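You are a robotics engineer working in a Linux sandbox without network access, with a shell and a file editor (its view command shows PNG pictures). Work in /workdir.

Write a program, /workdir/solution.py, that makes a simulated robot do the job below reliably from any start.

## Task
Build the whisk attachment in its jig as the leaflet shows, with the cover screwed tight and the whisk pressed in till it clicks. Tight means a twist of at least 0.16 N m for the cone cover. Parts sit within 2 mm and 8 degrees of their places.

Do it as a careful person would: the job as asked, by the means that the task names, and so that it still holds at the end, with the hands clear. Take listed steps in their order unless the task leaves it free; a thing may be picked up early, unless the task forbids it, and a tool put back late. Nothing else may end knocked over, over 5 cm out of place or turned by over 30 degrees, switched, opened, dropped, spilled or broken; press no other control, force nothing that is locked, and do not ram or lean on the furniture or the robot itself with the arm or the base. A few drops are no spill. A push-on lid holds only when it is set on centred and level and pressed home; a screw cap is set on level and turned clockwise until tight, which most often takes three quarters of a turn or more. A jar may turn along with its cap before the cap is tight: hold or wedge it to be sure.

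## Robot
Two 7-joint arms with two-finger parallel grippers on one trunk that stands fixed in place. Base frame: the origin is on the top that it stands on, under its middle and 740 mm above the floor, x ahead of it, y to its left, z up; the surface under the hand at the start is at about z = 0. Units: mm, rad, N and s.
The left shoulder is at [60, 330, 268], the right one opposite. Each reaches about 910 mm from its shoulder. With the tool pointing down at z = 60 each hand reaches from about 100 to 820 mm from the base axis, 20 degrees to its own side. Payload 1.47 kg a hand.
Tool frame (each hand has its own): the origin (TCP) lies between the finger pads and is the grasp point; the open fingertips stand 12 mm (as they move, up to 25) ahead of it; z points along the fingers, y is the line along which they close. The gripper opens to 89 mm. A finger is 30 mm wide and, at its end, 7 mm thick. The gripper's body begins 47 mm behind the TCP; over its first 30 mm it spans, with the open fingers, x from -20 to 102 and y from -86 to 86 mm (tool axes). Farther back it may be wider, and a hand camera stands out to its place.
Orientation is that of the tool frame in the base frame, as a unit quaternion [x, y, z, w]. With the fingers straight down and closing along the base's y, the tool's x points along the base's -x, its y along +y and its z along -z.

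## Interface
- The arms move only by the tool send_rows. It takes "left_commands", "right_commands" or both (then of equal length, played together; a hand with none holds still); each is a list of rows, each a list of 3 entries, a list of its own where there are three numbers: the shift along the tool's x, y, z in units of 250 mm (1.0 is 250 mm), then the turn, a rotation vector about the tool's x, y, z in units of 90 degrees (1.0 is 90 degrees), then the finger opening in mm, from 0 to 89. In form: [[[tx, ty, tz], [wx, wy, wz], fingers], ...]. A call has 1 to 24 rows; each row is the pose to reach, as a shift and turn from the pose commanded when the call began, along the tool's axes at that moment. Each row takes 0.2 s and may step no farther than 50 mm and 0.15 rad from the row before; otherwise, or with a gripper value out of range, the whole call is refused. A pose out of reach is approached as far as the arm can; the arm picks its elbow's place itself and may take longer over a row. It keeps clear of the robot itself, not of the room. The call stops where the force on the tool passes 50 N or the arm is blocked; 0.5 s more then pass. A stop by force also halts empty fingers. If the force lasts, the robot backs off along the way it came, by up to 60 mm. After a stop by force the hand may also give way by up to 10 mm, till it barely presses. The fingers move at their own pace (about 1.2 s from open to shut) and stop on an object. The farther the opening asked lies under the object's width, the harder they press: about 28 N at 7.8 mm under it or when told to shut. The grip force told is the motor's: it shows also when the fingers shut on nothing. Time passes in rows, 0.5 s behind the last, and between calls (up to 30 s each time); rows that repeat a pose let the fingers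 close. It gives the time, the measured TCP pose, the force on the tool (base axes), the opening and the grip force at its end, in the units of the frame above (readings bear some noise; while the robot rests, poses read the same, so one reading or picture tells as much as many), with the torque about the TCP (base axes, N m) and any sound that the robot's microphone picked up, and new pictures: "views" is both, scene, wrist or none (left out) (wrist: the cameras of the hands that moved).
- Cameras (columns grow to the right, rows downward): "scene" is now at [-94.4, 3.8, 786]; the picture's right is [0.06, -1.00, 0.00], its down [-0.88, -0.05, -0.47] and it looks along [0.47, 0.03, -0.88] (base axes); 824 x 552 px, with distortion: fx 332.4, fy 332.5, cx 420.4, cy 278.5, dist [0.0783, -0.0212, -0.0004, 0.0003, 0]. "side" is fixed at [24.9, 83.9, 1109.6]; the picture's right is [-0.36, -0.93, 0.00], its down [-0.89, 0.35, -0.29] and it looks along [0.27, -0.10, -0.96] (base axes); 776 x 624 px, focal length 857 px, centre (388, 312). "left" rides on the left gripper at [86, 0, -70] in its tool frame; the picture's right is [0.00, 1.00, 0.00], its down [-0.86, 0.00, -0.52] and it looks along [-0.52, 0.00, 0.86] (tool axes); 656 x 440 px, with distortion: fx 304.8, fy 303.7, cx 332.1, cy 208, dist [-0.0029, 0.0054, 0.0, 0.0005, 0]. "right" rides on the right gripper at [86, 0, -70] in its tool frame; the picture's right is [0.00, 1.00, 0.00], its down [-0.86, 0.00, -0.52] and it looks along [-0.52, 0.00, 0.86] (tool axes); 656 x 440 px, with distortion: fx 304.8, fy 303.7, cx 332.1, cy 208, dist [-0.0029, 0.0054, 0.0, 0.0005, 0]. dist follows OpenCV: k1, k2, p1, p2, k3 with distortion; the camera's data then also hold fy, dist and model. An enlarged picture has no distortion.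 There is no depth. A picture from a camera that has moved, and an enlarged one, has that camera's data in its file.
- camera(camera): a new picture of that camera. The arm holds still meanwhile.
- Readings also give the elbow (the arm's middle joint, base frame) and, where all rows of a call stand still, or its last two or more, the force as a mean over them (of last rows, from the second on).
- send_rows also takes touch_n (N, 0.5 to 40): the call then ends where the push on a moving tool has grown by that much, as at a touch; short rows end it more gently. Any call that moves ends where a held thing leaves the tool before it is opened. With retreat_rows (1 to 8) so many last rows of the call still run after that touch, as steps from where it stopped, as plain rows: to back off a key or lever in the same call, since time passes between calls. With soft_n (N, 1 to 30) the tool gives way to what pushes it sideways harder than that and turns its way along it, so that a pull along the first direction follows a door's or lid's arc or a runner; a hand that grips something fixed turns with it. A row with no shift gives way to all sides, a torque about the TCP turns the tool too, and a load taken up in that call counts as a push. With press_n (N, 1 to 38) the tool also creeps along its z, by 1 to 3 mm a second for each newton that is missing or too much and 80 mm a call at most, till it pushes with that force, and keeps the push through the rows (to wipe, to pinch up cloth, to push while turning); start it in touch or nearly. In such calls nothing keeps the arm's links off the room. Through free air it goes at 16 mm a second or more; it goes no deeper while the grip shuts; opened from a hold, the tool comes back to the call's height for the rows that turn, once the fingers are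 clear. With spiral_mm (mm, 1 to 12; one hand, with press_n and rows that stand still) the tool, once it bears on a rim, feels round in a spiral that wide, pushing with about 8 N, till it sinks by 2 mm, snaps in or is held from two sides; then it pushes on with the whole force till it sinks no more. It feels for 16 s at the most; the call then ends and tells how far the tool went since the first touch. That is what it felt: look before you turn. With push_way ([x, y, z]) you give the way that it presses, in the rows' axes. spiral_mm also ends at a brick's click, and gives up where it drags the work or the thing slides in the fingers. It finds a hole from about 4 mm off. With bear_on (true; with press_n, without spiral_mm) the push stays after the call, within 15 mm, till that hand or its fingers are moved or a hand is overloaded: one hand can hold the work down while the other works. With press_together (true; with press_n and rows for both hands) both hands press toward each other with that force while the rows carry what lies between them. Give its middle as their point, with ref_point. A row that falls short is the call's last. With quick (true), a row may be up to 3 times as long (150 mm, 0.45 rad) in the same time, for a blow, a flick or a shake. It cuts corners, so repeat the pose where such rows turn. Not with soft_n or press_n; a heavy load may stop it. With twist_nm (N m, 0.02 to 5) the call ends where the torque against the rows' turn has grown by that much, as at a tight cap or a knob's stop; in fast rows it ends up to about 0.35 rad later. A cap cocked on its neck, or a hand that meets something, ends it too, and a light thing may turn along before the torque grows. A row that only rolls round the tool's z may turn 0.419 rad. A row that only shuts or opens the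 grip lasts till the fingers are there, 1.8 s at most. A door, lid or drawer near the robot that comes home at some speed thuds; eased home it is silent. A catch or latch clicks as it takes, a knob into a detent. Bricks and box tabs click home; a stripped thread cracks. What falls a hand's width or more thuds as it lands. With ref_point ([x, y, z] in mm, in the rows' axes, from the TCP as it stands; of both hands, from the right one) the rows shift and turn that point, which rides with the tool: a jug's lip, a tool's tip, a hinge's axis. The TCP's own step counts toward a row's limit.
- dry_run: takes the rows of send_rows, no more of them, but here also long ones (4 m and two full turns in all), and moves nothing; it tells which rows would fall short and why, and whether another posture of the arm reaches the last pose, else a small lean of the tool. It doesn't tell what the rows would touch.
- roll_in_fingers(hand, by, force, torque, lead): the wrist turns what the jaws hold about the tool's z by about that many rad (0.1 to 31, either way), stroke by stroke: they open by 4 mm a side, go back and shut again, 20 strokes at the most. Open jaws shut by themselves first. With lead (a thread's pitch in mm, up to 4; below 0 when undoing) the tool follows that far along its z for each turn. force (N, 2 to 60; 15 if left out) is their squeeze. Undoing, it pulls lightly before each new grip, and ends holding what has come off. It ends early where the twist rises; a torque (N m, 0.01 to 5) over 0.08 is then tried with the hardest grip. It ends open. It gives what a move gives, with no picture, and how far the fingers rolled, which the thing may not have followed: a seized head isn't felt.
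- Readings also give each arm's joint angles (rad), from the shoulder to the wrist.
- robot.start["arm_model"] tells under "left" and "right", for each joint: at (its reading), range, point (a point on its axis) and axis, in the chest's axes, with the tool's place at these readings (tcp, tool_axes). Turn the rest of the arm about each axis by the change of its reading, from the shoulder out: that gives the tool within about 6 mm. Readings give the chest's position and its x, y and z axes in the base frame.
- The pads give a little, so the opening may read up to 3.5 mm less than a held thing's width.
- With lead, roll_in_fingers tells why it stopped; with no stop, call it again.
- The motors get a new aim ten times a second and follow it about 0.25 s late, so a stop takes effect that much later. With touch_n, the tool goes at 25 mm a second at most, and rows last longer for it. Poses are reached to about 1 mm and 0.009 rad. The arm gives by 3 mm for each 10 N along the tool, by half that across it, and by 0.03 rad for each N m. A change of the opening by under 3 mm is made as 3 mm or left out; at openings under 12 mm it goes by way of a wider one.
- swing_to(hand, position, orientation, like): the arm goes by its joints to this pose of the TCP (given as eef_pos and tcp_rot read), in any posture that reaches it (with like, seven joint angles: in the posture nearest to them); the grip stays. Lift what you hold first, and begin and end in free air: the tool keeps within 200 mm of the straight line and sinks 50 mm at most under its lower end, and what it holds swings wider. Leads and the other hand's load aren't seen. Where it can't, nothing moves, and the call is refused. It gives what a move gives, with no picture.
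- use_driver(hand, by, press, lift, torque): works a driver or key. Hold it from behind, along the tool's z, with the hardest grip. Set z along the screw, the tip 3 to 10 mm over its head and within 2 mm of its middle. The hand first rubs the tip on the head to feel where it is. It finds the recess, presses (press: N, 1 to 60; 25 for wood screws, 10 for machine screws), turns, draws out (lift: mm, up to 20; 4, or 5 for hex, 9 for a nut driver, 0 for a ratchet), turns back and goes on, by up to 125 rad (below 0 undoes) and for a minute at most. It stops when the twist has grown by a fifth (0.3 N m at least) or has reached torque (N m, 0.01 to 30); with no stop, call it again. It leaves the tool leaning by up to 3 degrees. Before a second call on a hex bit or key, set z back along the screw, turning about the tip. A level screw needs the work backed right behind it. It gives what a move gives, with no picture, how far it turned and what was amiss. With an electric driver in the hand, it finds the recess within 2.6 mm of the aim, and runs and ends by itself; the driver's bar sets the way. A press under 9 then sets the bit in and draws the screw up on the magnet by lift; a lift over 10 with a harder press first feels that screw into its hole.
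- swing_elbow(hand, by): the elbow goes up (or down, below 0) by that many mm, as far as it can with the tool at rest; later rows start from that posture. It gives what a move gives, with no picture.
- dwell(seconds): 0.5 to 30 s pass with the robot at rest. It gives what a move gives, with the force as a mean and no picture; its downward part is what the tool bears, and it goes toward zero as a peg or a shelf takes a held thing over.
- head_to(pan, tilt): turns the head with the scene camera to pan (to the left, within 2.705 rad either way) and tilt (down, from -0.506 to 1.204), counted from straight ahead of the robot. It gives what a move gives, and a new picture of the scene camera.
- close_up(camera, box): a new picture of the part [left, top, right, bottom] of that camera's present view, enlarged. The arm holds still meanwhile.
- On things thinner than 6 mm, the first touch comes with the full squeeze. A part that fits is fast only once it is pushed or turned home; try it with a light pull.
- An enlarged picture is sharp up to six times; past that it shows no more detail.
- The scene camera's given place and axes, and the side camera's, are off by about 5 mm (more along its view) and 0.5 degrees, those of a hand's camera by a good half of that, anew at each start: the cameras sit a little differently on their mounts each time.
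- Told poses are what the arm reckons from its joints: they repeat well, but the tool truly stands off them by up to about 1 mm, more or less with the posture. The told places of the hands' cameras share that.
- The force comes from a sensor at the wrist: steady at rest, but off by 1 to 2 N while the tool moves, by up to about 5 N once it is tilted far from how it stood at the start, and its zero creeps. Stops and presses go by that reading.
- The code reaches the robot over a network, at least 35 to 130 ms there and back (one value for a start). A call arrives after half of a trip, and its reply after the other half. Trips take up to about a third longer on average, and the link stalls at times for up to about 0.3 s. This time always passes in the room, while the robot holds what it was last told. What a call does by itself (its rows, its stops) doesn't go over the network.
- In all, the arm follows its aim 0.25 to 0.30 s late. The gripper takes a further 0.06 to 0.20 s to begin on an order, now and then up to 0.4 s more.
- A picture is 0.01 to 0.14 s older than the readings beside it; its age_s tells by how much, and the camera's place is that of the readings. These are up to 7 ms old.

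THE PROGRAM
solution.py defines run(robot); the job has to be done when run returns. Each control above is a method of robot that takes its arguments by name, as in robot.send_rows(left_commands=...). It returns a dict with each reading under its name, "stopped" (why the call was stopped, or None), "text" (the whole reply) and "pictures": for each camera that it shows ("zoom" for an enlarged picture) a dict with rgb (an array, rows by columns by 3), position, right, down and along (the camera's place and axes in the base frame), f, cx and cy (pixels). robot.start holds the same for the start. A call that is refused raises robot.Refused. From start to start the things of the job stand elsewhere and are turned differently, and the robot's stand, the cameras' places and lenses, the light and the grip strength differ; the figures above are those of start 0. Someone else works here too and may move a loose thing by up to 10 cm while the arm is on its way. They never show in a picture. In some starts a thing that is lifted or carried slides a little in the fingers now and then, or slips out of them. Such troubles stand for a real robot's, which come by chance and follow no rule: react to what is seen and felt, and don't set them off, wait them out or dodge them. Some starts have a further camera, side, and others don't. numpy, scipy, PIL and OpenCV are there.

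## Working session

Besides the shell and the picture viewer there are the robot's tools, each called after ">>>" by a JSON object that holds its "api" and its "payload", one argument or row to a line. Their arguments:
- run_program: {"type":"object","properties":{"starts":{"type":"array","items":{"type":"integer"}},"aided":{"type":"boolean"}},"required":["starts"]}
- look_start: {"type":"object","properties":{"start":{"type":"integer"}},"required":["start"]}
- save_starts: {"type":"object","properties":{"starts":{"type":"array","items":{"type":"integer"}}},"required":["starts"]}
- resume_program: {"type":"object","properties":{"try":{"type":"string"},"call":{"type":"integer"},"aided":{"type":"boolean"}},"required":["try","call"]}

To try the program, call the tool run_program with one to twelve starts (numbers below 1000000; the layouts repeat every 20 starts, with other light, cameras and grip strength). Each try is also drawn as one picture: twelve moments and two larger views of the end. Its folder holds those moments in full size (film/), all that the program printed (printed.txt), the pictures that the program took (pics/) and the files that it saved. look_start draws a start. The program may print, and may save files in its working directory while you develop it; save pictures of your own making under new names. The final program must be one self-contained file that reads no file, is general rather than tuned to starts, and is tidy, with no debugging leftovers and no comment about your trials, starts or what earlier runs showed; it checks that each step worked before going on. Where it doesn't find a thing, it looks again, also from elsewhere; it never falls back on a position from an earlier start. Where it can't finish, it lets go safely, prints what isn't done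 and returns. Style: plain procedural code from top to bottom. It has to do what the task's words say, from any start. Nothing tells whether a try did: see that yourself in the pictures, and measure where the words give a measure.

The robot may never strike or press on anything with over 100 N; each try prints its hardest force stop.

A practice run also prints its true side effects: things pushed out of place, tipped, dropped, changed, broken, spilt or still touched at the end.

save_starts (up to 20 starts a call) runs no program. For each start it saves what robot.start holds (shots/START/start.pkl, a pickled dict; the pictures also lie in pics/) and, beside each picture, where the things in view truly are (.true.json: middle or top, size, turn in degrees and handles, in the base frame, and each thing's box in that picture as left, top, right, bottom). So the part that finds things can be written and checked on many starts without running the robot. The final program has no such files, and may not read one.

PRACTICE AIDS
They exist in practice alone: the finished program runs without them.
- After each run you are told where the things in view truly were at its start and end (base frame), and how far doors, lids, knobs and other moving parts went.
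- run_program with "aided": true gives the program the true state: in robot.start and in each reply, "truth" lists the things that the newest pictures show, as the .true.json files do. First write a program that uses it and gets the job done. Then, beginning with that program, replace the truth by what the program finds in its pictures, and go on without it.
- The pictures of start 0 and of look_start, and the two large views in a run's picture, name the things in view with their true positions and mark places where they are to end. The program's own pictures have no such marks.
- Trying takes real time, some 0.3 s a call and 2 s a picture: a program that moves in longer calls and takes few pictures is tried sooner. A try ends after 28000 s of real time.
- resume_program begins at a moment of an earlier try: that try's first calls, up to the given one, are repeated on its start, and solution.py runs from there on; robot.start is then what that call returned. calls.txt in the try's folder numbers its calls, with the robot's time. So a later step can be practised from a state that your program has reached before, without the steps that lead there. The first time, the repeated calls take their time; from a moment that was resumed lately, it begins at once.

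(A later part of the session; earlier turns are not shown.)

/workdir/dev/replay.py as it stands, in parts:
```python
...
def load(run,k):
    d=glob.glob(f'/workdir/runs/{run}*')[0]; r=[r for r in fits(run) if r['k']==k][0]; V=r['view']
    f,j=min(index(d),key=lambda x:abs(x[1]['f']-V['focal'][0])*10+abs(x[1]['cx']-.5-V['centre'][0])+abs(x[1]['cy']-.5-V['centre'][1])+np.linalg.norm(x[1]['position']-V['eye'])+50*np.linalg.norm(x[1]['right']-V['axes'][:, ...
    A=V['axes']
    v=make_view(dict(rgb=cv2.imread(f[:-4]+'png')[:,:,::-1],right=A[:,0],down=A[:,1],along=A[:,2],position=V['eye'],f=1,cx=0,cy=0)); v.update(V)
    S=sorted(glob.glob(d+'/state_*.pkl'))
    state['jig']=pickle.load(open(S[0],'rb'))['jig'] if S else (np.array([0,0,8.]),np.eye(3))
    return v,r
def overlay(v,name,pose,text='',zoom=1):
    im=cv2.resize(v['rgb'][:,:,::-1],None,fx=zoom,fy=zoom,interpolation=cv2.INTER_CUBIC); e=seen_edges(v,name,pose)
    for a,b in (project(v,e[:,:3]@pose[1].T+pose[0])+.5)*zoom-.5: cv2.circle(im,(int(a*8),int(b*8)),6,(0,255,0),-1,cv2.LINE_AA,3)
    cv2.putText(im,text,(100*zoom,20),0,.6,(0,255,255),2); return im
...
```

```bash
cd /workdir; awk -F'[][]' '$2>=250 && $2<=352' runs/054_start223/log.txt | grep -v "srch.* s -" | grep -v "srch.* s 0\.[0-3]" | cut -c1-150 | head -150
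```

```text
[250] send r 481.7 380.1 -15.7 27.3 y-45.5 l-0.2 F -0.2 -0.1 0.0 T 0.0 q 0.2 0.4 0.6 2.3 -0.4 0.5 -1.3 g 0.0 w 31.9  
[251] send r 483.3 380.1 -15.7 27.2 y-45.5 l-0.2 F -0.2 0.0 0.0 T 0.0 q 0.2 0.4 0.6 2.3 -0.4 0.5 -1.3 g 28.6 w 17.7  
[251] >> line_up right 0
[252] send r 485.2 319.3 -9.8 121.3 y-21.1 l-0.2 F -0.3 0.0 0.0 T 0.01 q 0.1 -0.1 0.8 2.4 0.1 0.8 -1.9 g 22.6 w 0.0  stopped in row 7 (right hand): th
[252] TROUBLE the spacer slipped out of the fingers
[252] MARK trouble
[252] >> survey
[253] swin l 487.2 330.1 460.1 320.2 y74.5 l0.1 F 0.3 -0.6 -0.5 T 0.0 q 0.8 -1.0 -0.7 2.3 -0.6 1.7 -1.6 g 0.0 w 20.7  
[254] send r 491.2 329.5 -460.9 319.5 y-74.5 l0.3 F 0.0 0.0 -0.1 T 0.01 q -0.4 -0.6 -0.0 2.3 0.0 1.4 -2.3 g 22.8 w 0.0  
[255] swin r 493.5 330.6 -460.1 319.8 y-74.4 l0.1 F -0.3 0.0 0.2 T 0.01 q 0.8 -1.0 -0.7 2.3 -0.6 1.7 -1.6 g 23.0 w 0.0  
[256] head r 494.8 330.3 -460.0 320.0 y-74.5 l-0.0 F -0.2 0.0 0.2 T 0.01 q 0.8 -1.0 -0.7 2.3 -0.6 1.7 -1.6 g 23.2 w 0.0 pan=0.0 tilt=1.09 
[263] swin l 499.2 329.6 459.7 320.0 y74.6 l-0.2 F 0.3 -0.7 -0.5 T 0.0 q -0.5 -0.6 0.0 2.3 -0.0 1.4 -2.3 g 0.0 w 20.7  
[264] swin r 501.4 330.2 -460.1 319.7 y-74.4 l0.1 F -0.2 -0.1 -0.1 T 0.01 q -0.5 -0.6 0.0 2.3 0.0 1.4 -2.3 g 23.0 w 0.0  
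[264] NOTED 14s whisk 209 -98 T83; cover 98 53; bearing 136 -261; seal 376 295 MISSING ['spacer']
[264] >> look_in_place spacer
[265] send r 520.9 316.5 -11.1 127.4 y-18.5 l-0.1 F 0.0 -0.3 -0.1 T 0.01 q 0.2 -0.1 0.7 2.4 0.1 0.8 -2.0 g 0.1 w 88.3  
[266]   fit 85 spacer 278.6 -0.2 53.4 y0.0 t0.2 s 0.16
[266]   fit 86 spacer 277.1 0.3 59.4 y0.0 t0.5 s 0.16
[266]   fit 92 spacer 286.4 0.9 63.5 y56.3 t92.3 s 0.0
[266]   fit 93 spacer 286.0 1.0 65.0 y55.4 t92.8 s 0.31
[266]   fit 94 spacer 290.0 5.2 64.0 y-159.6 t95.7 s 0.38
[266]   fit 95 spacer 289.9 5.1 64.0 y-160.3 t95.2 s 0.36
[266]   fit 96 spacer 278.1 17.6 61.4 y-113.9 t55.7 s 0.2
[266]   fit 97 spacer 278.3 17.5 61.1 y-114.9 t55.7 s 0.17
[267] send r 528.3 290.1 -34.7 126.9 y-76.4 l0.1 F -0.2 0.0 0.1 T 0.0 q 0.1 -0.2 0.8 2.5 0.3 0.8 -1.1 g 0.0 w 88.3  
[268]   fit 98 spacer 279.8 1.2 53.3 y0.0 t0.2 s 0.17
[268]   fit 99 spacer 277.8 3.0 58.7 y0.0 t0.3 s 0.13
[268]   srch 104 spacer 273.7 -2.7 63.3 y-176.7 t91.1 s 0.42
[268]   fit 105 spacer 293.2 9.9 60.7 y-172.3 t46.2 s 0.19
[268]   fit 106 spacer 293.2 10.4 62.0 y-170.4 t46.9 s 0.18
[268]   fit 107 spacer 263.7 -4.6 63.3 y16.3 t99.0 s 0.23
[268]   fit 108 spacer 263.8 -5.2 61.7 y19.1 t98.4 s 0.28
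[268]   fit 109 spacer 273.7 -2.3 64.8 y-176.2 t90.0 s 0.49
[268]   fit 110 spacer 273.7 -2.2 65.1 y-176.2 t89.9 s 0.46
[268] >> look_closely spacer
[269] send r 536.5 327.8 -16.6 149.9 y-18.5 l0.2 F -0.2 -0.1 0.0 T 0.01 q 0.2 -0.1 0.7 2.4 0.1 0.9 -2.0 g 0.1 w 88.3  
[270]   srch 145 spacer 289.6 -6.9 52.6 y130.9 t36.1 s 0.4
[270]   fit 148 spacer 242.2 -23.0 19.3 y-176.7 t93.6 s 0.45
[270]   fit 149 spacer 242.3 -23.2 21.2 y-178.4 t93.9 s 0.51
[270]   fit 150 spacer 284.1 4.0 57.6 y-103.4 t98.8 s 0.46
[270]   fit 151 spacer 283.7 4.1 58.5 y-102.4 t99.0 s 0.5
[270]   fit 152 spacer 289.6 -7.0 52.9 y131.6 t37.3 s 0.47
[270]   fit 153 spacer 289.6 -7.0 53.0 y131.6 t37.8 s 0.46
[271]   fit 191 spacer 256.4 12.7 61.3 y-30.3 t84.4 s 0.59
[271]   fit 192 spacer 256.4 12.8 61.0 y-30.6 t84.6 s 0.58
[271]   fit 193 spacer 281.7 -6.5 64.3 y12.7 t92.7 s 0.49
[271]   fit 194 spacer 281.6 -6.6 64.5 y12.5 t93.5 s 0.46
[271]   fit 195 spacer 288.7 -6.2 62.1 y121.4 t40.0 s 0.41
[271]   fit 196 spacer 288.3 -6.2 64.6 y121.9 t42.6 s 0.4
[272]   srch 202 spacer 339.5 -10.2 7.9 y0.0 t0.0 s 0.92
[272]   srch 205 spacer 342.8 -10.7 0.0 y-0.0 t0.0 s 1.01
[272]   srch 221 spacer 339.7 -10.2 12.1 y162.8 t27.0 s 0.9
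[272]   srch 222 spacer 340.0 -10.0 13.3 y170.0 t36.1 s 1.04
[272]   srch 223 spacer 341.8 -8.0 16.8 y-164.4 t79.7 s 0.51
[272]   srch 230 spacer 342.8 -10.0 1.0 y-124.4 t6.3 s 0.95
[272]   srch 231 spacer 343.7 -11.0 5.3 y168.2 t36.1 s 1.01
[272]   srch 232 spacer 340.1 -10.4 10.5 y-9.2 t102.6 s 0.62
[272]   srch 233 spacer 340.3 -9.9 10.5 y-18.1 t102.6 s 0.62
[272]   fit 234 spacer 343.1 -10.8 -0.3 y-0.0 t1.4 s 0.81
[272]   fit 235 spacer 343.2 -10.8 -0.4 y0.0 t1.4 s 0.81
[272]   fit 236 spacer 342.9 -10.8 6.6 y166.2 t36.9 s 0.53
[272]   fit 237 spacer 342.6 -10.7 7.2 y165.5 t37.0 s 0.52
[272]   fit 238 spacer 341.0 -10.3 10.2 y169.9 t33.5 s 0.53
[272]   fit 239 spacer 341.3 -10.4 9.5 y167.3 t33.6 s 0.5
[273]   srch 246 spacer 343.1 -8.6 0.0 y-0.0 t0.0 s 0.53
[273]   srch 267 spacer 342.8 -10.1 1.0 y-130.1 t6.3 s 1.0
[273]   srch 268 spacer 343.6 -11.0 5.3 y167.5 t36.1 s 1.07
[273]   srch 269 spacer 344.8 -13.2 8.9 y153.3 t82.0 s 0.56
[273]   srch 276 spacer 346.6 -12.2 8.9 y162.5 t82.0 s 0.61
[273]   fit 277 spacer 347.0 -11.9 6.7 y163.5 t79.5 s 0.36
[273]   fit 278 spacer 347.8 -12.0 5.1 y165.1 t78.9 s 0.38
[273]   fit 279 spacer 343.2 -10.8 -0.3 y-130.1 t1.9 s 0.81
[273]   fit 280 spacer 343.2 -10.8 -0.4 y-130.1 t1.7 s 0.82
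[273]   fit 281 spacer 343.3 -10.9 6.1 y168.1 t36.1 s 0.53
[273]   fit 282 spacer 343.1 -10.9 6.6 y168.1 t36.5 s 0.55
[273] MARK 9 fitted
[273] >> take spacer
[274] send r 580.8 329.3 -459.6 320.0 y-74.3 l0.1 F 0.0 0.0 0.1 T 0.01 q -0.4 -0.6 -0.0 2.3 0.0 1.4 -2.3 g 0.0 w 88.3  
[275] send l 586.3 389.1 50.9 138.1 y155.6 l-0.2 F 0.6 -0.4 -0.3 T 0.01 q -0.4 -0.0 1.1 2.3 0.0 0.8 0.3 g 0.2 w 31.9  
[276] send l 588.1 352.2 -12.3 64.9 y167.6 l-0.0 F 0.2 -0.6 -0.2 T 0.01 q -0.1 0.4 0.9 2.3 -0.5 0.7 1.0 g 0.1 w 31.9  
[277]   srch 283 spacer 343.2 -9.5 0.3 y-0.0 t0.0 s 0.98
[278] send l 597.0 365.7 420.3 287.9 y86.2 l-0.0 F 1.1 -0.5 -0.2 T -0.01 q -0.5 -0.6 0.1 2.4 0.1 1.3 -2.0 g 0.0 w 31.9  
[279] send l 598.4 329.0 459.7 319.7 y74.5 l0.2 F 0.2 -0.6 -0.3 T 0.01 q -0.5 -0.6 0.0 2.3 0.0 1.4 -2.3 g 0.0 w 31.9  
[280] dry every row is in reach
[281] send r 603.0 345.3 -10.1 62.9 y-5.7 l-11.3 F -0.1 -0.1 0.0 T 0.01 q 0.2 0.2 0.7 2.5 -0.6 0.5 -1.7 g 0.0 w 31.5  
[282]   fit 289 spacer 362.4 -10.9 9.7 y-164.1 t92.1 s 0.22
[282]   fit 290 spacer 361.3 -10.7 10.7 y-160.9 t92.5 s 0.25
[282]   fit 291 spacer 355.0 -13.5 8.7 y28.5 t80.2 s 0.28
[282]   fit 292 spacer 355.4 -13.6 8.2 y30.8 t79.4 s 0.29
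[282]   fit 293 spacer 342.4 -10.1 0.3 y-0.0 t0.2 s 0.24
[282] TROUBLE the spacer isn't where it was seen
[282] MARK trouble
[282] >> survey
[283] swin l 609.4 330.2 460.2 320.2 y74.5 l0.1 F 0.2 -0.4 -0.3 T 0.0 q 0.8 -1.0 -0.7 2.3 -0.6 1.7 -1.6 g 0.0 w 31.9  
[284] send r 613.5 329.5 -461.1 319.7 y-74.7 l-0.0 F 0.0 0.0 -0.2 T 0.0 q -0.5 -0.6 0.0 2.3 0.0 1.4 -2.3 g 0.0 w 31.5  
[285] swin r 615.7 330.5 -460.2 319.5 y-74.6 l0.2 F 0.0 0.0 0.0 T 0.0 q 0.8 -1.0 -0.7 2.3 -0.6 1.7 -1.6 g 0.1 w 31.5  
[286] head r 616.8 330.1 -460.0 319.7 y-74.6 l0.0 F -0.1 0.0 0.1 T 0.0 q 0.8 -1.0 -0.7 2.3 -0.6 1.7 -1.6 g 0.0 w 31.5 pan=0.0 tilt=1.09 
[293] swin l 621.3 329.7 460.0 319.8 y74.6 l0.0 F 0.5 -0.2 0.0 T 0.01 q -0.5 -0.6 0.0 2.3 0.0 1.4 -2.3 g 0.1 w 31.9  
[294] swin r 623.5 329.7 -460.3 320.1 y-74.3 l-0.1 F -0.1 0.0 0.2 T 0.0 q -0.5 -0.6 0.0 2.3 0.0 1.4 -2.3 g 0.0 w 31.5  
[294] NOTED 14s whisk 209 -98 T83; cover 98 53; bearing 136 -261; seal 376 295 MISSING ['spacer']
[294] >> look_in_place spacer
[295] send r 643.0 318.7 -9.6 128.6 y-18.9 l-0.0 F 0.0 -0.1 0.1 T 0.01 q 0.2 -0.1 0.7 2.4 0.1 0.8 -2.0 g 0.1 w 88.7  
[296] send r 644.2 316.3 -10.8 127.2 y-18.6 l0.2 F 0.2 0.0 0.0 T 0.0 q 0.2 -0.1 0.7 2.4 0.1 0.8 -2.0 g 0.0 w 88.7  
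[297]   fit 294 spacer 278.4 0.5 52.9 y0.0 t0.1 s 0.25
[297]   fit 295 spacer 277.3 1.1 58.8 y0.0 t0.4 s 0.16
[297]   fit 301 spacer 286.9 2.1 64.9 y59.4 t92.5 s 0.24
[297]   fit 302 spacer 287.5 2.0 63.9 y61.3 t93.1 s 0.25
[297]   fit 303 spacer 283.9 4.2 60.3 y55.0 t39.4 s 0.2
[297]   fit 304 spacer 284.0 4.3 60.1 y55.1 t39.9 s 0.22
[297]   fit 305 spacer 283.1 7.3 62.6 y-8.2 t88.0 s 0.28
[297]   fit 306 spacer 283.8 6.8 62.2 y1.7 t88.2 s 0.32
[298] send r 651.5 290.1 -35.6 127.0 y-75.8 l0.1 F 0.0 -0.2 0.0 T 0.01 q 0.1 -0.2 0.8 2.5 0.3 0.8 -1.1 g 0.1 w 88.7  
[299]   fit 307 spacer 277.9 1.9 54.2 y0.0 t0.4 s 0.12
[299]   fit 308 spacer 277.9 3.0 59.5 y-0.0 t0.6 s 0.11
[299]   fit 314 spacer 293.8 7.9 64.3 y-164.7 t89.2 s 0.24
[299]   fit 315 spacer 293.8 8.0 64.7 y-164.4 t89.7 s 0.24
[299]   fit 316 spacer 286.1 5.5 63.0 y11.4 t91.8 s 0.21
[299]   fit 317 spacer 285.8 5.8 64.5 y10.5 t91.7 s 0.21
[299]   fit 318 spacer 293.4 10.6 61.5 y-168.6 t47.8 s 0.18
[299]   fit 319 spacer 293.5 10.1 61.0 y-170.1 t47.2 s 0.18
[299] >> look_closely spacer
[300] send r 659.4 327.4 -15.7 149.9 y-18.8 l0.3 F 0.0 -0.2 0.1 T 0.01 q 0.2 -0.1 0.7 2.4 0.1 0.9 -2.0 g 0.0 w 88.7  
[301]   fit 357 spacer 242.1 -23.8 19.2 y-178.3 t94.3 s 0.51
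[301]   fit 358 spacer 242.2 -23.0 22.7 y-178.8 t93.6 s 0.55
[301]   fit 359 spacer 242.0 -23.4 17.6 y-175.7 t93.4 s 0.41
[301]   fit 360 spacer 241.8 -23.6 16.1 y-176.0 t96.1 s 0.45
[301]   fit 361 spacer 285.0 -7.6 52.9 y54.9 t36.8 s 0.39
[301]   fit 362 spacer 285.0 -7.7 52.9 y55.7 t37.0 s 0.42
[302]   fit 400 spacer 233.8 -4.7 15.2 y0.9 t84.3 s 0.47
[302]   fit 401 spacer 233.8 -4.8 13.9 y0.7 t84.0 s 0.49
[302]   fit 402 spacer 289.1 -7.3 59.5 y137.6 t46.2 s 0.48
[302]   fit 403 spacer 289.1 -7.3 59.0 y137.4 t45.6 s 0.48
[302]   fit 404 spacer 282.4 4.8 63.5 y-102.7 t90.9 s 0.56
[302]   fit 405 spacer 282.5 4.8 63.1 y-102.8 t90.9 s 0.52
[303]   srch 411 spacer 339.4 -10.1 7.9 y0.0 t0.0 s 0.93
[303]   srch 414 spacer 342.7 -11.0 -0.0 y0.0 t0.0 s 1.01
[303]   srch 430 spacer 339.5 -10.3 12.7 y168.5 t31.6 s 0.89
[303]   srch 431 spacer 339.8 -10.6 13.3 y164.9 t36.1 s 1.05
[303]   srch 439 spacer 342.6 -10.3 1.0 y-118.7 t6.3 s 0.96
[303]   srch 440 spacer 343.5 -11.2 5.3 y167.1 t36.1 s 1.03
[303]   srch 441 spacer 339.2 -10.4 10.4 y-9.4 t101.5 s 0.59
[303]   srch 442 spacer 340.3 -10.2 10.4 y-20.7 t101.5 s 0.6
[303]   fit 443 spacer 343.0 -11.0 -0.5 y-0.0 t1.2 s 0.77
[303]   fit 444 spacer 343.1 -11.1 -0.6 y0.0 t1.3 s 0.78
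[303]   fit 445 spacer 343.4 -11.2 5.6 y167.0 t37.0 s 0.45
[303]   fit 446 spacer 343.5 -11.2 5.6 y167.7 t37.2 s 0.44
[303]   fit 447 spacer 338.6 -10.1 14.3 y166.7 t28.0 s 0.57
[303]   fit 448 spacer 338.2 -10.0 14.8 y166.7 t27.0 s 0.56
[304]   srch 468 spacer 336.3 -7.5 13.6 y-89.0 t38.4 s 0.57
[304]   srch 476 spacer 342.6 -10.3 0.9 y-129.3 t6.3 s 0.98
```

```bash
cd /workdir; cat dev/src/40_room.py | sed -n 1,100p; sed -n 270,385p dev/src/60_steps.py
```

```text
# ---------------------------------------------------------------- keeping clear of things

# Joint angles for the parked hand: with the elbow out of the head camera's view, and ready for work.
FOLDED = [0.9, -1.0, -0.75, 2.2, -0.65, 1.75, -1.6]
READY = [-0.45, -0.62, 0, 2.33, 0, 1.43, -2.29]
BODY_POINTS = np.array([(x, y, -47) for x in (-20, 0, 20) for y in np.linspace(-66, 66, 11)]
                       + [(x, y, -47) for x in np.linspace(36, 102, 6) for y in np.linspace(-36, 36, 7)]
                       + [(42 * np.cos(a), 64 * np.sin(a), z) for a in np.arange(16) * TURN / 16
                          for z in (-77, -165, -260)])


def discs(name, pose):
    """Rows of (x, y, radius, top): upright cylinders that together hold the thing."""
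    slant, bottom, rows = np.sin(tilt(pose[1])), 0.0, []
    for radius, top in PARTS[name]["bulk"]:
        for height in np.linspace(bottom, top, 2 + int((top - bottom) * slant / 8)):
            point = along(pose, height)
            rows.append([point[0], point[1], radius, point[2] + radius * slant])
        bottom = top
    return np.array(rows)


def slab(pose, length, width, top):
    spots = np.array([(x, y, 0) for x in np.linspace(-1, 1, int(length / 12)) * (length / 2 - 7)
                      for y in np.linspace(-1, 1, int(width / 12)) * (width / 2 - 7)]) @ pose[1].T + pose[0]
    return np.c_[spots[:, :2], np.tile([9, top], (len(spots), 1))]


def jig_discs(jig):
    nuts = [[*(jig[0] + jig[1] @ [37 * x, 51 * y, 0])[:2], 6, PLATE_TOP + 4] for x in (-1, 1) for y in (-1, 1)]
    return np.vstack([slab(jig, 95, 123, PLATE_TOP), [[*jig[0][:2], 37, PLATE_TOP + 8]], nuts])


def obstacles(but=None):
    """Everything on the bench as discs, but for the given thing."""
    things = [thing for thing in state["loose"] + state["fitted"] if thing is not but]
    return np.vstack([state["furniture"]] + [discs(thing["name"], thing["pose"]) for thing in things])


def tall_furniture():
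    return state["furniture"][state["furniture"][:, 3] > 30]


def floor_at(spot, blocks):
    """The point on the bench, or on top of the discs that stand there, at this spot."""
    return np.r_[spot[:2], blocks[gaps(spot[None], blocks)[0] < 0, 3].max(initial=0)]


def stack_top():
    return max([PLATE_TOP + 8] + [discs(thing["name"], thing["pose"])[:, 3].max() for thing in state["fitted"]])


def finger_points(opening):
    gap, tip = opening / 2, tip_reach(opening)
    return np.array([(x, side * (gap + out), tip - back) for x in np.linspace(-15, 15, 5) for side in (-1, 1)
                     for out, back in ((0, 0), (7, 0), (13, 10), (14, 25), (15, 42), (25, 52), (36, 62))])


def hand_points(pose, opening, held=None):
    """Points on the outside of the hand at this pose, and of what it holds."""
    points = [finger_points(opening), BODY_POINTS]
    if held:
        (position, rotation), bottom = held["pose"], 0.0
        for radius, top in PARTS[held["name"]]["bulk"]:
            angles = np.linspace(0, TURN, int(8 + radius / 2), endpoint=False)
            for r, z in ((radius, bottom), (radius, (bottom + top) / 2), (radius, top), (radius / 2, bottom)):
                points.append(arc(r, z, angles)[:, :3] @ rotation.T + position)
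            bottom = top
    return np.vstack(points) @ tool_axes(pose).T + pose[:3]


def gaps(points, blocks):
    """Level distances from each point to each disc."""
    return np.hypot(points[:, :1] - blocks[:, 0], points[:, 1:2] - blocks[:, 1]) - blocks[:, 2]


def apart(some, others):
    """The least level distance between two sets of discs."""
    return (gaps(some, others) - some[:, 2:3]).min(initial=999)


def clearance(points, blocks):
    """The least level distance from the points to a disc that reaches up to them."""
    return np.where(points[:, 2:] < blocks[:, 3] + 1, gaps(points, blocks), 99).min(initial=99)


def lift_needed(points, blocks, margin):
    """How far the points must rise to pass over the bench and all discs within margin of them."""
    return np.where(gaps(points, blocks) < margin, blocks[:, 3] - points[:, 2:], -999).max(initial=-points[:, 2].min())


def lifted_clear(hand, pose, opening, by):
    """The pose, raised if need be till the hand and what it holds are so far over the things near them."""
    return raised(pose, max(0, lift_needed(hand_points(pose, opening, state[hand]["held"]), obstacles(), 10) + by))


def wrist_spot(pose):
    return pose[:2] - WRIST_BACK * tool_axes(pose)[:2, 2]
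    u, _, v = np.linalg.svd(np.linalg.inv(squash) @ rotation)
    note_held(hand, name, (position, u @ v))
    if name == "whisk":
        offset, rotation = state[hand]["held"]["pose"]
        level = Rotation.align_vectors([rotation[:, 2] * [1, 0, 1]], [rotation[:, 2]])[0].as_matrix()
        state[hand]["held"]["pose"] = (offset * [1, 0, 1], level @ rotation)


def check_whisk(robot, hand):
    """Looks from the side, with the head's camera, whether the whisk has tipped in the fingers."""
    view, guess, across = head_view(robot), held_pose(hand), measured_frame(hand)[1][:, 1]
    score, pose = max((match(view, "whisk", turned, 12, 1.6) for tip in np.arange(-2.2, 2.2, 0.05)
                       for turned in turned_round(nudged(guess, np.r_[0, 0, 0, tip * across], 26), 8, 4)), key=first)
    if score > 0.26 and pose[1][:, 2] @ guess[1][:, 2] < np.cos(0.12):
        note_held(hand, "whisk", pose)
        raise Trouble("the whisk has tipped in the fingers")


def free_place(robot, hand):
    """The hand's pose for setting the held part down near by, clear of all else and as upright as can be.
    The whisk stays lying; what was taken from its far end is turned round."""
    held, blocks, jig = state[hand]["held"], obstacles(), state["jig"][0]
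    width, lean = reading(hand, "width"), upright_lean(hand)
    backwards = -2.2 < lean < -0.8
    if held["name"] == "whisk":
        lean -= np.sign(lean) * (QUARTER - 0.125)
    else:
        lean = 0 if backwards else min(lean + TURN * (lean < -0.8), STEEPEST_LEAN)
    wanted = SHOULDER[OTHER[hand]] if held["name"] == "whisk" and not whisk_yaws(hand) else here(hand)[:2]
    spots = [np.array([x, y, 0.0]) for x in range(160, 580, 25) for y in range(-475, 500, 25)]
    spots.sort(key=lambda spot: np.linalg.norm(spot[:2] - wanted) + 0.5 * np.linalg.norm(spot - jig)
               - 2 * gaps(spot[None], tall_furniture()).min(initial=170))
    for margin, room in ((40, 75), (22, 40)):
        for spot in spots:
            for yaw in sideways_yaws(hand, spot)[1:3] + SIDE[hand] * np.pi * backwards:
                pose = carrying(hand, spot, yaw, lean)
                rotation = tool_axes(pose) @ held["pose"][1]
                own = discs(held["name"], (spot, rotation))
                columns, rows = np.clip(map_cells(own), 0, [1399, 839]).T
                if (state["plain"][rows, columns] - own[:, 2]).min() < 8 or apart(own, blocks) < margin:
                    continue
                pose = raised(pose, -hand_points(pose, width, held)[:, 2].min())
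                if (min(arm_room(hand, pose), arm_room(hand, np.r_[spot[:2], 40, yaw, 0])) > room
                        and trunk_room(hand_points(pose, width, held)) > margin
                        and clearance(hand_points(pose, width + 10), blocks) > margin / 2
                        and in_reach(robot, hand, pose, state[hand]["opening"])):
                    return pose
    raise Trouble(f"there is no room to put the {held['name']} down")


def put_down(robot, hand):
    """Sets the held part down on a free piece of the bench."""
    name = state[hand]["held"]["name"]
    move(robot, hand, [lifted_clear(hand, here(hand), reading(hand, "width"), 6)], step=6)
    goal = free_place(robot, hand)
    travel(robot, hand, raised(goal, 14))
    fingertips = hand_points(goal, reading(hand, "width"))[:, 2].min()
    move(robot, hand, [raised(goal, -3 - fingertips)], step=2.5, touch_n=3)
    pose = held_pose(hand)
    spot, turn = middle_of(name, pose), bearing_of(pose[1][:, 2])
    let_go(robot, hand)
    if name == "whisk":
        pose = lying_whisk(spot, turn, 0, obstacles())
    else:
        pose = resting(name, spot * [1, 1, 0], turn, QUARTER if pose[1][2, 2] > 0.6 else 0)
    state["loose"].append(dict(name=name, pose=pose))


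# ---------------------------------------------------------------- fitting the parts

THREAD_LEAD = 3.0
SEAL_RIM = 9.3
TIGHT = 0.23


def note_fitted(name, pose):
    state["fitted"].append(dict(name=name, pose=pose))
    state["last had"].pop(name, None)


def last_fitted(name):
    return [thing for thing in state["fitted"] if thing["name"] == name][-1]


def mates(name):
    """The fitted parts that a part's place is told from."""
    names = {"cup": [], "bush": ["cup"], "sun pinion": ["bush"], "carrier": ["bush"],
             "planet": ["sun pinion", "carrier"], "ring gear": ["planet"], "spindle": ["planet"]}.get(name, ["spindle"])
    return [thing for thing in state["fitted"] if thing["name"] in names]


def follow_planets(view, planets):
    """Turns the planets' noted places round the sun pinion to where the picture shows the first of them."""
    hub, (position, rotation) = last_fitted("sun pinion")["pose"][0], planets[0]["pose"]
    found, _ = max((locate(view, "planet", (hub + spin(turn) @ (position - hub), rotation), 2.5)
                    for turn in np.radians(np.r_[-60:61:10])), key=lambda result: result[1])
    turn = spin(bearing_of(found[0] - hub) - bearing_of(position - hub))
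    for thing in planets:
        thing["pose"] = (hub + turn @ (thing["pose"][0] - hub), thing["pose"][1])


def measure_mates(robot, hand):
    """Measures anew, in one picture, what the held part is to go on."""
    held = state[hand]["held"]
    things, jig = mates(held["name"]), state[hand]["jig"]
    if not things:
        view = dict(hand_view(robot, hand, jig[0], 70), solids=[(held["name"], held_pose(hand))])
        pose, share = locate(view, "jig", jig, 2)
        state[hand]["jig"] = pose if share > 0.5 else jig
        return
    top = along(things[0]["pose"], PARTS[things[0]["name"]]["height"] * 0.7)
    view = hand_view(robot, hand, np.r_[jig[0][:2], top[2]], 34)
    if things[0]["name"] == "planet" and locate(view, "planet", things[0]["pose"], 2.5)[1] < 0.6:
        follow_planets(view, things)
    seen = False
    for thing in things:
```

```bash
cd /workdir; export OMP_NUM_THREADS=1; awk -F'[][]' '$2>=304 && $2<=352' runs/054_start223/log.txt | grep -v "srch.* s -" | grep -v "srch.* s 0\.[0-6]" | grep -v "fit .* s 0\.[0-6]" | cut -c1-150 | head -70; cat > tmp/q1.py <<'E'
exec(open('dev/replay.py').read())
ims=[]
for k in (283,293):
    v,r=load('054_start223',k)
    ims.append(overlay(v,'spacer',r['out'],str(k)))
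cv2.imwrite('tmp/m.jpg',np.hstack(ims))
E
python tmp/q1.py
```

```text
[304]   srch 476 spacer 342.6 -10.3 0.9 y-129.3 t6.3 s 0.98
[304]   srch 477 spacer 343.5 -11.2 5.3 y169.5 t36.1 s 1.06
[304]   fit 488 spacer 343.1 -11.1 -0.7 y-129.2 t1.7 s 0.82
[304]   fit 489 spacer 343.2 -11.1 -0.9 y-129.2 t1.6 s 0.83
[305] send r 706.5 258.5 -44.6 149.7 y-116.1 l-0.0 F 0.4 -0.1 0.1 T -0.01 q 0.0 -0.5 0.9 2.6 0.5 0.9 -0.5 g 0.1 w 88.7  
[308]   srch 586 spacer 343.8 -10.3 0.0 y-0.0 t0.0 s 1.04
[308]   srch 602 spacer 342.9 -9.1 11.1 y146.5 t20.1 s 0.92
[308]   srch 603 spacer 342.3 -9.0 13.3 y121.1 t36.1 s 0.88
[308]   srch 611 spacer 345.0 -11.3 2.2 y139.9 t14.4 s 1.02
[308]   srch 612 spacer 346.2 -12.6 5.2 y137.0 t36.1 s 0.99
[308]   fit 617 spacer 345.5 -11.9 -1.0 y140.0 t16.1 s 0.87
[308]   fit 618 spacer 345.6 -12.0 -1.3 y140.0 t16.2 s 0.85
[308]   fit 619 spacer 344.0 -10.4 0.0 y-0.0 t1.7 s 0.89
[308]   fit 620 spacer 344.0 -10.4 0.0 y-0.0 t1.8 s 0.89
[309]   srch 648 spacer 344.8 -11.3 2.0 y135.0 t13.2 s 1.04
[309]   srch 649 spacer 346.5 -12.2 5.3 y142.0 t36.1 s 1.01
[309]   fit 662 spacer 345.4 -11.8 -0.5 y134.9 t16.4 s 0.84
[309]   fit 663 spacer 345.6 -11.9 -1.1 y134.9 t16.5 s 0.87
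[309] MARK 9 fitted
[309] >> take spacer
[310] send r 753.2 351.5 -12.4 66.0 y169.6 l-0.3 F 0.2 0.0 0.1 T 0.0 q -1.1 -0.4 2.0 2.4 0.6 0.7 0.6 g 0.0 w 31.5  
[311]   srch 664 spacer 343.4 -10.0 -0.0 y-0.0 t0.0 s 0.95
[312] dry every row is in reach
[313] send r 762.3 307.5 -6.4 136.7 y-37.8 l0.1 F 0.3 -0.2 0.2 T 0.01 q -0.9 0.3 1.8 2.4 -0.4 0.9 -1.2 g 0.1 w 31.5  
[314] send r 764.7 344.1 -11.2 64.7 y-5.4 l-11.3 F 0.3 0.0 0.2 T 0.0 q -0.4 0.3 1.2 2.4 -0.9 0.7 -1.5 g 0.0 w 31.5  
[315] TROUBLE the spacer isn't where it was seen
[315] MARK trouble
[315] >> survey
[316] swin l 771.7 330.3 460.4 319.8 y74.7 l-0.0 F 0.6 -0.1 -0.6 T 0.03 q 0.8 -1.0 -0.7 2.3 -0.6 1.7 -1.6 g 0.0 w 31.9  
[317] send r 775.7 329.1 -458.9 320.7 y-74.3 l-0.3 F 0.4 0.0 0.0 T 0.0 q -2.3 1.1 2.4 2.3 -0.6 1.7 -1.5 g 0.2 w 31.5  
[318] swin r 780.2 330.7 -460.3 319.3 y-74.5 l0.0 F 0.2 0.1 0.3 T 0.0 q 0.8 -1.0 -0.7 2.3 -0.6 1.7 -1.6 g 0.1 w 31.5  
[319] head r 781.3 330.4 -460.3 319.5 y-74.5 l-0.1 F 0.2 0.1 0.3 T 0.0 q 0.8 -1.0 -0.7 2.3 -0.6 1.7 -1.6 g 0.1 w 31.5 pan=0.0 tilt=1.09 
[326] swin l 785.8 330.1 460.3 319.9 y74.7 l-0.2 F 0.6 -0.3 -0.3 T 0.01 q -0.5 -0.6 0.0 2.3 0.0 1.4 -2.3 g 0.1 w 31.9  
[327] swin r 788.0 330.2 -459.9 320.2 y-74.7 l-0.2 F 0.1 0.0 0.3 T 0.0 q -0.5 -0.6 0.0 2.3 0.0 1.4 -2.3 g 0.1 w 31.5  
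[327] NOTED 15s whisk 209 -98 T83; cover 98 53; bearing 136 -261; seal 376 295 MISSING ['spacer']
[327] >> look_in_place spacer
[328] send r 809.7 314.7 -9.7 128.7 y-18.5 l0.3 F 0.1 -0.2 0.1 T 0.0 q 0.1 -0.1 0.8 2.4 0.1 0.8 -2.0 g 0.0 w 88.3  
[329] send r 810.9 316.5 -10.9 127.3 y-18.5 l-0.3 F 0.1 -0.1 0.2 T 0.0 q 0.1 -0.1 0.8 2.4 0.1 0.8 -2.0 g 0.1 w 88.3  
[331] send r 818.1 290.6 -35.4 127.3 y-76.0 l-0.1 F 0.2 0.2 0.2 T 0.01 q 0.1 -0.2 0.8 2.5 0.3 0.8 -1.1 g 0.1 w 88.3  
[332] >> look_closely spacer
[333] send r 826.0 327.3 -15.9 150.5 y-18.6 l-0.0 F 0.0 -0.2 0.1 T -0.01 q 0.1 -0.1 0.7 2.4 0.1 0.9 -2.0 g 0.0 w 88.3  
[336]   srch 794 spacer 339.6 -9.9 7.9 y0.0 t0.0 s 0.91
[336]   srch 797 spacer 343.0 -10.5 0.0 y-0.0 t0.0 s 1.0
[336]   srch 813 spacer 339.9 -9.8 12.7 y168.5 t31.6 s 0.88
[336]   srch 814 spacer 340.1 -10.1 13.3 y167.2 t36.1 s 1.03
[336]   srch 822 spacer 343.0 -9.8 1.0 y-124.4 t6.3 s 0.94
[336]   srch 823 spacer 343.9 -10.7 5.3 y171.7 t36.1 s 1.01
[336]   fit 826 spacer 343.3 -10.6 -0.4 y0.0 t1.4 s 0.79
[336]   fit 827 spacer 343.4 -10.6 -0.4 y-0.0 t1.5 s 0.8
[337]   srch 851 spacer 337.9 -6.4 13.5 y-109.1 t37.3 s 0.7
[337]   srch 859 spacer 343.0 -9.8 1.0 y-124.4 t6.3 s 0.97
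[337]   srch 860 spacer 343.9 -10.7 5.3 y165.6 t36.1 s 1.05
[337]   fit 871 spacer 343.4 -10.5 -0.4 y-124.3 t1.7 s 0.78
[337]   fit 872 spacer 343.5 -10.6 -0.6 y-124.3 t1.6 s 0.79
[338] send r 871.0 256.7 -45.4 149.8 y-116.0 l0.0 F 0.4 -0.1 0.3 T -0.01 q 0.0 -0.5 0.9 2.6 0.5 0.9 -0.5 g 0.1 w 88.3  
[341]   srch 969 spacer 342.9 -10.4 0.0 y-0.0 t0.0 s 1.05
[341]   srch 985 spacer 341.7 -9.3 10.7 y140.7 t17.8 s 0.91
[341]   srch 986 spacer 340.6 -11.9 13.3 y102.4 t36.1 s 0.87
[341]   srch 994 spacer 344.1 -11.4 2.2 y140.7 t14.4 s 1.01
[341]   srch 995 spacer 345.4 -12.6 5.2 y139.1 t36.1 s 1.0
[341]   fit 998 spacer 345.7 -12.9 2.0 y138.4 t32.0 s 0.71
[341]   fit 999 spacer 345.7 -13.0 1.2 y138.0 t30.8 s 0.73
[341]   fit 1000 spacer 344.7 -12.0 -1.0 y140.8 t16.2 s 0.88
[341]   fit 1001 spacer 344.8 -12.1 -1.4 y140.9 t16.2 s 0.89
[341]   fit 1002 spacer 342.9 -10.5 0.4 y0.0 t1.5 s 0.9
[341]   fit 1003 spacer 342.9 -10.5 0.4 y-0.0 t1.5 s 0.9
[342]   srch 1031 spacer 344.0 -11.4 2.2 y140.7 t14.4 s 1.04
[342]   srch 1032 spacer 345.5 -12.3 5.3 y142.7 t36.1 s 1.0
[342]   fit 1045 spacer 344.6 -12.0 -1.0 y140.9 t16.3 s 0.88
[342]   fit 1046 spacer 344.8 -12.2 -1.6 y140.9 t16.3 s 0.88
```

View /workdir/tmp/m.jpg

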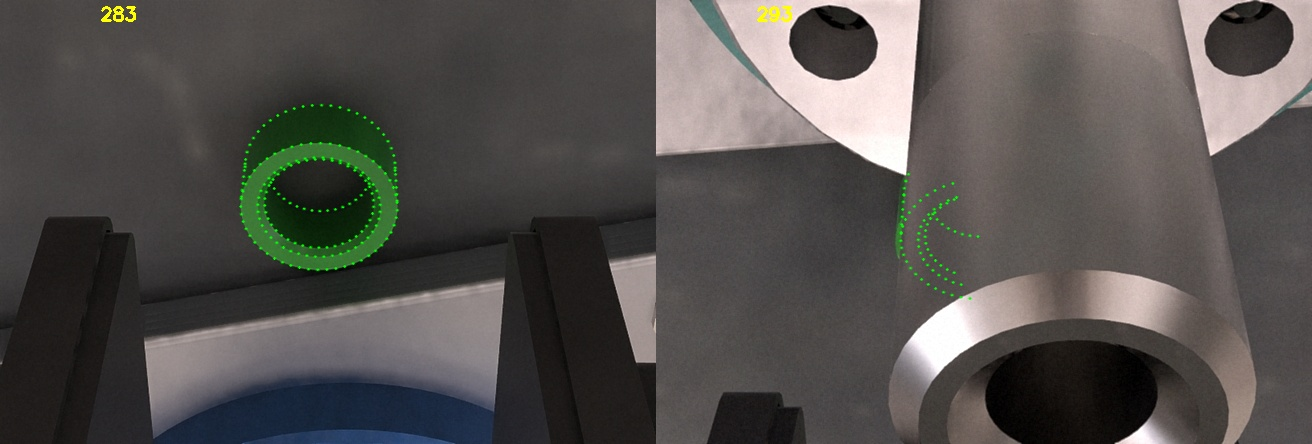

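```bash
cd /workdir; sed -n 100,190p dev/src/40_room.py; cat dev/src/30_motion.py
```

```text
    return pose[:2] - WRIST_BACK * tool_axes(pose)[:2, 2]


def trunk_room(points):
    """The least level distance from the points to the space that the robot keeps round its mast and its arms' feet."""
    return gaps(points, np.array([[0, 0, 30], *([*base, 73] for base in SHOULDER.values())])).min()


def arm_room(hand, pose):
    """Roughly how far (mm) the pose lies inside what the arm can do; below 0 it is outside."""
    wrist = wrist_spot(pose)
    stretch = np.linalg.norm(wrist - SHOULDER[hand])
    return min(stretch - 195, 725 - stretch - 0.6 * max(pose[2] - 100, 0), np.linalg.norm(wrist) - 75,
               np.linalg.norm(wrist - SHOULDER[OTHER[hand]]) - 135, trunk_room(hand_points(pose, 20)))


def route(hand, goal, step, delay=0.0):
    """Poses from here to the goal, with the wrist on a curve round the shoulder.  The hand does its turning with the
    fingers down, and begins it after the share delay of the way (below 0: ends it that much early)."""
    ends = (here(hand), goal)
    radii = [np.linalg.norm(wrist_spot(pose) - SHOULDER[hand]) for pose in ends]
    angles = [azimuth(hand, wrist_spot(pose)) for pose in ends]
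    turns = np.array([[pose[3] - angle, pose[4]] for pose, angle in zip(ends, angles)])
    if np.ptp(turns[:, 0]) > 0.5:
        turns = np.array([turns[0], turns[0] * [1, 0], turns[1] * [1, 0], turns[1]])
    turned = np.r_[0, np.linalg.norm(np.diff(turns, axis=0), axis=1).cumsum()]
    length = np.hypot(np.ptp(radii), max(radii) * np.ptp(angles))
    count = int(max(length / step, turned[-1] / 0.125 / (1 - abs(delay)))) + 1
    progress = (np.linspace(0, 1, count + 1) - max(delay, 0)) / (1 - abs(delay)) * turned[-1]
    radii, angles, poses = (np.linspace(*pair, count + 1) for pair in (radii, angles, ends))
    poses[:, 3] = np.interp(progress, turned, turns[:, 0]) + angles
    poses[:, 4] = np.interp(progress, turned, turns[:, 1])
    for pose, radius, angle in zip(poses, radii, angles):
        pose[:2] += SHOULDER[hand] + radius * spin(angle)[:2, 0] - wrist_spot(pose)
    return poses


def travel(robot, hand, goal, opening=None, rest=2):
    """Takes the hand to the goal over whatever stands between: high and brisk when empty, low when it carries."""
    held, blocks = state[hand]["held"], obstacles()
    width = reading(hand, "width") if held else max(reading(hand, "width"), opening or 0)
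    poses = max((route(hand, goal, 30 if held else 40, delay) for delay in (0, 0.5, -0.5)),
                key=lambda poses: min(20, *(trunk_room(hand_points(pose, width, held)) for pose in poses)))
    floor = np.array([pose[2] + lift_needed(hand_points(pose, width, held), blocks, 14) for pose in poses])
    floor = floor + 12 if held else np.maximum(floor + 25, 105)
    floor = np.array([floor[max(k - 1, 0):k + 2].max() for k in range(len(floor))])
    steps = np.arange(len(poses))
    lowest = np.maximum(poses[0, 2] - 14 * steps, goal[2] - 22 * steps[::-1]) if held else poses[:, 2]
    poses[:, 2] = np.maximum(floor, lowest)
    stopped = move(robot, hand, [*poses, goal], opening, rest=rest, step=46)
    if stopped:
        raise Trouble(stopped)
    if np.abs((here(hand) - goal) * [1, 1, 1, 100, 100]).max() > 1.5:
        move(robot, hand, [goal], rest=rest)
    if np.abs((here(hand) - goal) * [1, 1, 1, 100, 100]).max() > 4:
        state[hand]["out of reach"].append(goal)
        raise Trouble("the arm didn't get to its place")


def ruled_out(hand, goal):
    return any(np.abs((goal - pose) * [1, 1, 0, 50, 50]).max() < 4 for pose in state[hand]["out of reach"])


def in_reach(robot, hand, goal, opening):
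    """Asks the robot whether the arm gets to the goal and the space over it, unless that is plain."""
    if ruled_out(hand, goal):
        return False
    if arm_room(hand, goal) > 70 and abs(goal[4]) < 0.1:
        return True
    poses = route(hand, raised(goal, 70), 60)
    poses = [*poses[np.unique(np.linspace(1, len(poses) - 1, 16).astype(int))], raised(goal, 35), goal]
    short = "short" in robot.dry_run(**{f"{hand}_commands": rows_for(hand, poses, opening)})["text"]
    state[hand]["out of reach"] += [goal] * short
    return not short


def swing(robot, hand, pose, posture):
    """Takes the hand to the pose with the arm's joints as near to the posture as can be."""
    turn = Rotation.from_matrix(tool_axes(pose)).as_quat().tolist()
    state["readings"] = robot.swing_to(hand=hand, position=pose[:3].tolist(), orientation=turn, like=list(posture))


def park(robot, hand, posture=None):
    """Takes the empty hand up and aside and, if one is given, the arm into that posture."""
    goal = np.array([330, 460 * SIDE[hand], 320, 1.3 * SIDE[hand], 0])
    if np.linalg.norm(here(hand)[:3] - goal[:3]) > 20:
        travel(robot, hand, goal, rest=0)
    if posture and np.abs(reading(hand, "joint angles") - posture)[:3].max() > 0.3:
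        swing(robot, hand, goal, posture)

# ---------------------------------------------------------------- moving

SIDE = {"left": 1, "right": -1}
OTHER = {"left": "right", "right": "left"}
SHOULDER = {hand: np.array([60.0, 330.0 * side]) for hand, side in SIDE.items()}
WRIST_BACK = 247.0
CAMERA_SPOT = np.array([86.0, 0.0, -70.0])
OPEN, SHUT = 89.0, 0.0

# What the program knows: the last readings; for each hand its commanded pose and opening, its camera's error,
# the jig as it sees it and what it holds; the loose things on the bench; the parts fitted so far.
state = {}


class Trouble(Exception):
    """A step went wrong and may be tried again."""


def tool_axes(pose):
    c, s = np.cos(pose[4]), np.sin(pose[4])
    return spin(pose[3]) @ np.array([[-c, 0, -s], [0, 1, 0], [s, 0, -c]])


def tip_reach(opening):
    """How far the fingertips stand ahead of the TCP."""
    return np.sqrt(55 ** 2 - (opening / 2 - 9) ** 2) - 29.8


def reading(hand, name):
    return np.array(state["readings"][f"{hand}_{name}"], float)


def measured_frame(hand):
    return reading(hand, "eef_pos"), Rotation.from_quat(reading(hand, "tcp_rot")).as_matrix()


def here(hand):
    """The hand's measured pose, its yaw counted on past whole turns."""
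    position, axes = measured_frame(hand)
    yaw = state[hand]["yaw"] + wrap(np.arctan2(-axes[0, 1], axes[1, 1]) - state[hand]["yaw"])
    return np.r_[position, yaw, np.arctan2(axes[2, 0], -axes[2, 2])]


def rows_for(hand, poses, opening):
    (position, axes), rows, last = measured_frame(hand), [], np.zeros(3)
    for pose in poses:
        turn = Rotation.from_matrix(axes.T @ tool_axes(pose)).as_rotvec()
        last = turn * (1 - TURN / np.linalg.norm(turn)) if np.linalg.norm(turn - last) > np.pi else turn
        rows.append([((pose[:3] - position) @ axes / 250).tolist(), (last / QUARTER).tolist(), float(opening)])
    return rows


def send(robot, hand, rows, **options):
    """Plays the rows and gives why they were stopped, if they were.  Watches over what the hand holds."""
    before = reading(hand, "eef_pos")
    state["readings"] = robot.send_rows(**{f"{hand}_commands": rows}, **options)
    state[hand].update(opening=rows[-1][2], yaw=here(hand)[3])
    stopped, held, width = state["readings"]["stopped"], state[hand]["held"], reading(hand, "width")
    squeezing = rows[-1][2] > 0 and reading(hand, "grasp_force") > 1
    if held and ("left the tool" in (stopped or "") and not squeezing or width < 1.5):
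        way = reading(hand, "eef_pos") - before
        state["last had"][held["name"]] = before + way * max(0.5, 1 - 60 / (np.linalg.norm(way) + 1))
        state[hand]["held"] = None
        raise Trouble(f"the {held['name']} slipped out of the fingers")
    if held and width < held["width"] - 4:
        held.update(width=width, pose=(held["pose"][0] - 15 * UP @ measured_frame(hand)[1], held["pose"][1]))
        raise Trouble(f"the {held['name']} slid in the fingers")
    return stopped


def path(start, goals, step):
    poses = []
    for goal in goals:
        change = np.array(goal, float) - start
        count = int(np.ceil(max(np.linalg.norm(change[:3]) / step, np.hypot(change[3], change[4]) / 0.135, 1)))
        poses += [start + change * (k + 1) / count for k in range(count)]
        start = poses[-1]
    return poses


def move(robot, hand, goals, opening=None, step=42.0, rest=0, **options):
    """Goes through the goals in straight lines and rests for some rows.  Gives why it was stopped, if it was."""
    opening = state[hand]["opening"] if opening is None else opening
    poses = path(here(hand), goals, step)
    poses += poses[-1:] * rest
    for done in range(0, len(poses), 22):
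        stopped = send(robot, hand, rows_for(hand, poses[done:done + 22], opening), **options)
        if stopped:
            return stopped
    return None


def roll(robot, hand, angle, rate, opening, **options):
    """Turns the hand clockwise about its own axis, rate rad a row.  Gives why it was stopped, if it was."""
    count = int(np.ceil(abs(angle) / rate))
    state[hand]["yaw"] = here(hand)[3] - angle / 2
    turns = np.linspace(0, angle / QUARTER, count + 1)[1:]
    return send(robot, hand, [[[0, 0, 0], [0, 0, turn], float(opening)] for turn in turns.tolist()], **options)


def raised(pose, by):
    return pose + [0, 0, by, 0, 0]


def still(opening, count=2):
    return [[[0, 0, 0], [0, 0, 0], float(opening)]] * count


def azimuth(hand, point):
    return bearing_of(point[:2] - SHOULDER[hand])


def easy_yaw(hand, point):
    return azimuth(hand, point) + SIDE[hand] * np.radians(75)


def nearer_hand(point):
    return "left" if point[1] > 0 else "right"


def wrist_yaws(hand, point, yaw, period):
    """The yaws, equal to yaw but for whole periods, that the wrist allows over the point."""
    middle = azimuth(hand, point) + SIDE[hand] * np.radians(168)
    yaws = middle + wrap(yaw - middle, period) + period * np.arange(-40, 41)
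    return yaws[np.abs(yaws - middle) <= np.radians(158)]


def hand_view(robot, hand, point, half):
    """An enlarged picture from the hand's camera of the space half mm round the point."""
    arm = state[hand]
    pose = here(hand)
    axes = tool_axes(pose)
    eye = pose[:3] + axes @ CAMERA_SPOT
    nominal = dict(eye=eye, axes=axes @ [[0, -0.855, -0.518], [1, 0, 0], [0, -0.518, 0.855]], **arm["lens"])
    nominal = remounted(nominal, arm["mount"])
    size = arm["size"] * np.clip(2 * half * pixels_per_mm(nominal, point) / arm["size"][1], 1 / 5.5, 1)
    corner = np.clip(project(nominal, point) - size / 2, 0, arm["size"] - size)
    picture = robot.close_up(camera=hand, box=np.r_[corner, corner + size].tolist())["pictures"]["zoom"]
    view = remounted(make_view(picture, eye), arm["mount"])
    gap, tip = reading(hand, "width") / 2, tip_reach(reading(hand, "width"))
    view["fingers"] = []
    for side in (-1, 1):
        corners = np.array([(x, side * y, z) for x in (-16, 16)
                            for y, z in ((gap, tip + 1), (gap + 9, tip + 1), (gap, -30), (gap + 25, -30))])
        hull = cv2.convexHull(project(view, pose[:3] + corners @ axes.T).astype(np.float32))
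        view["fingers"].append((hull, pose[:3] + side * gap * axes[:, 1], side * axes[:, 1]))
    return view
```

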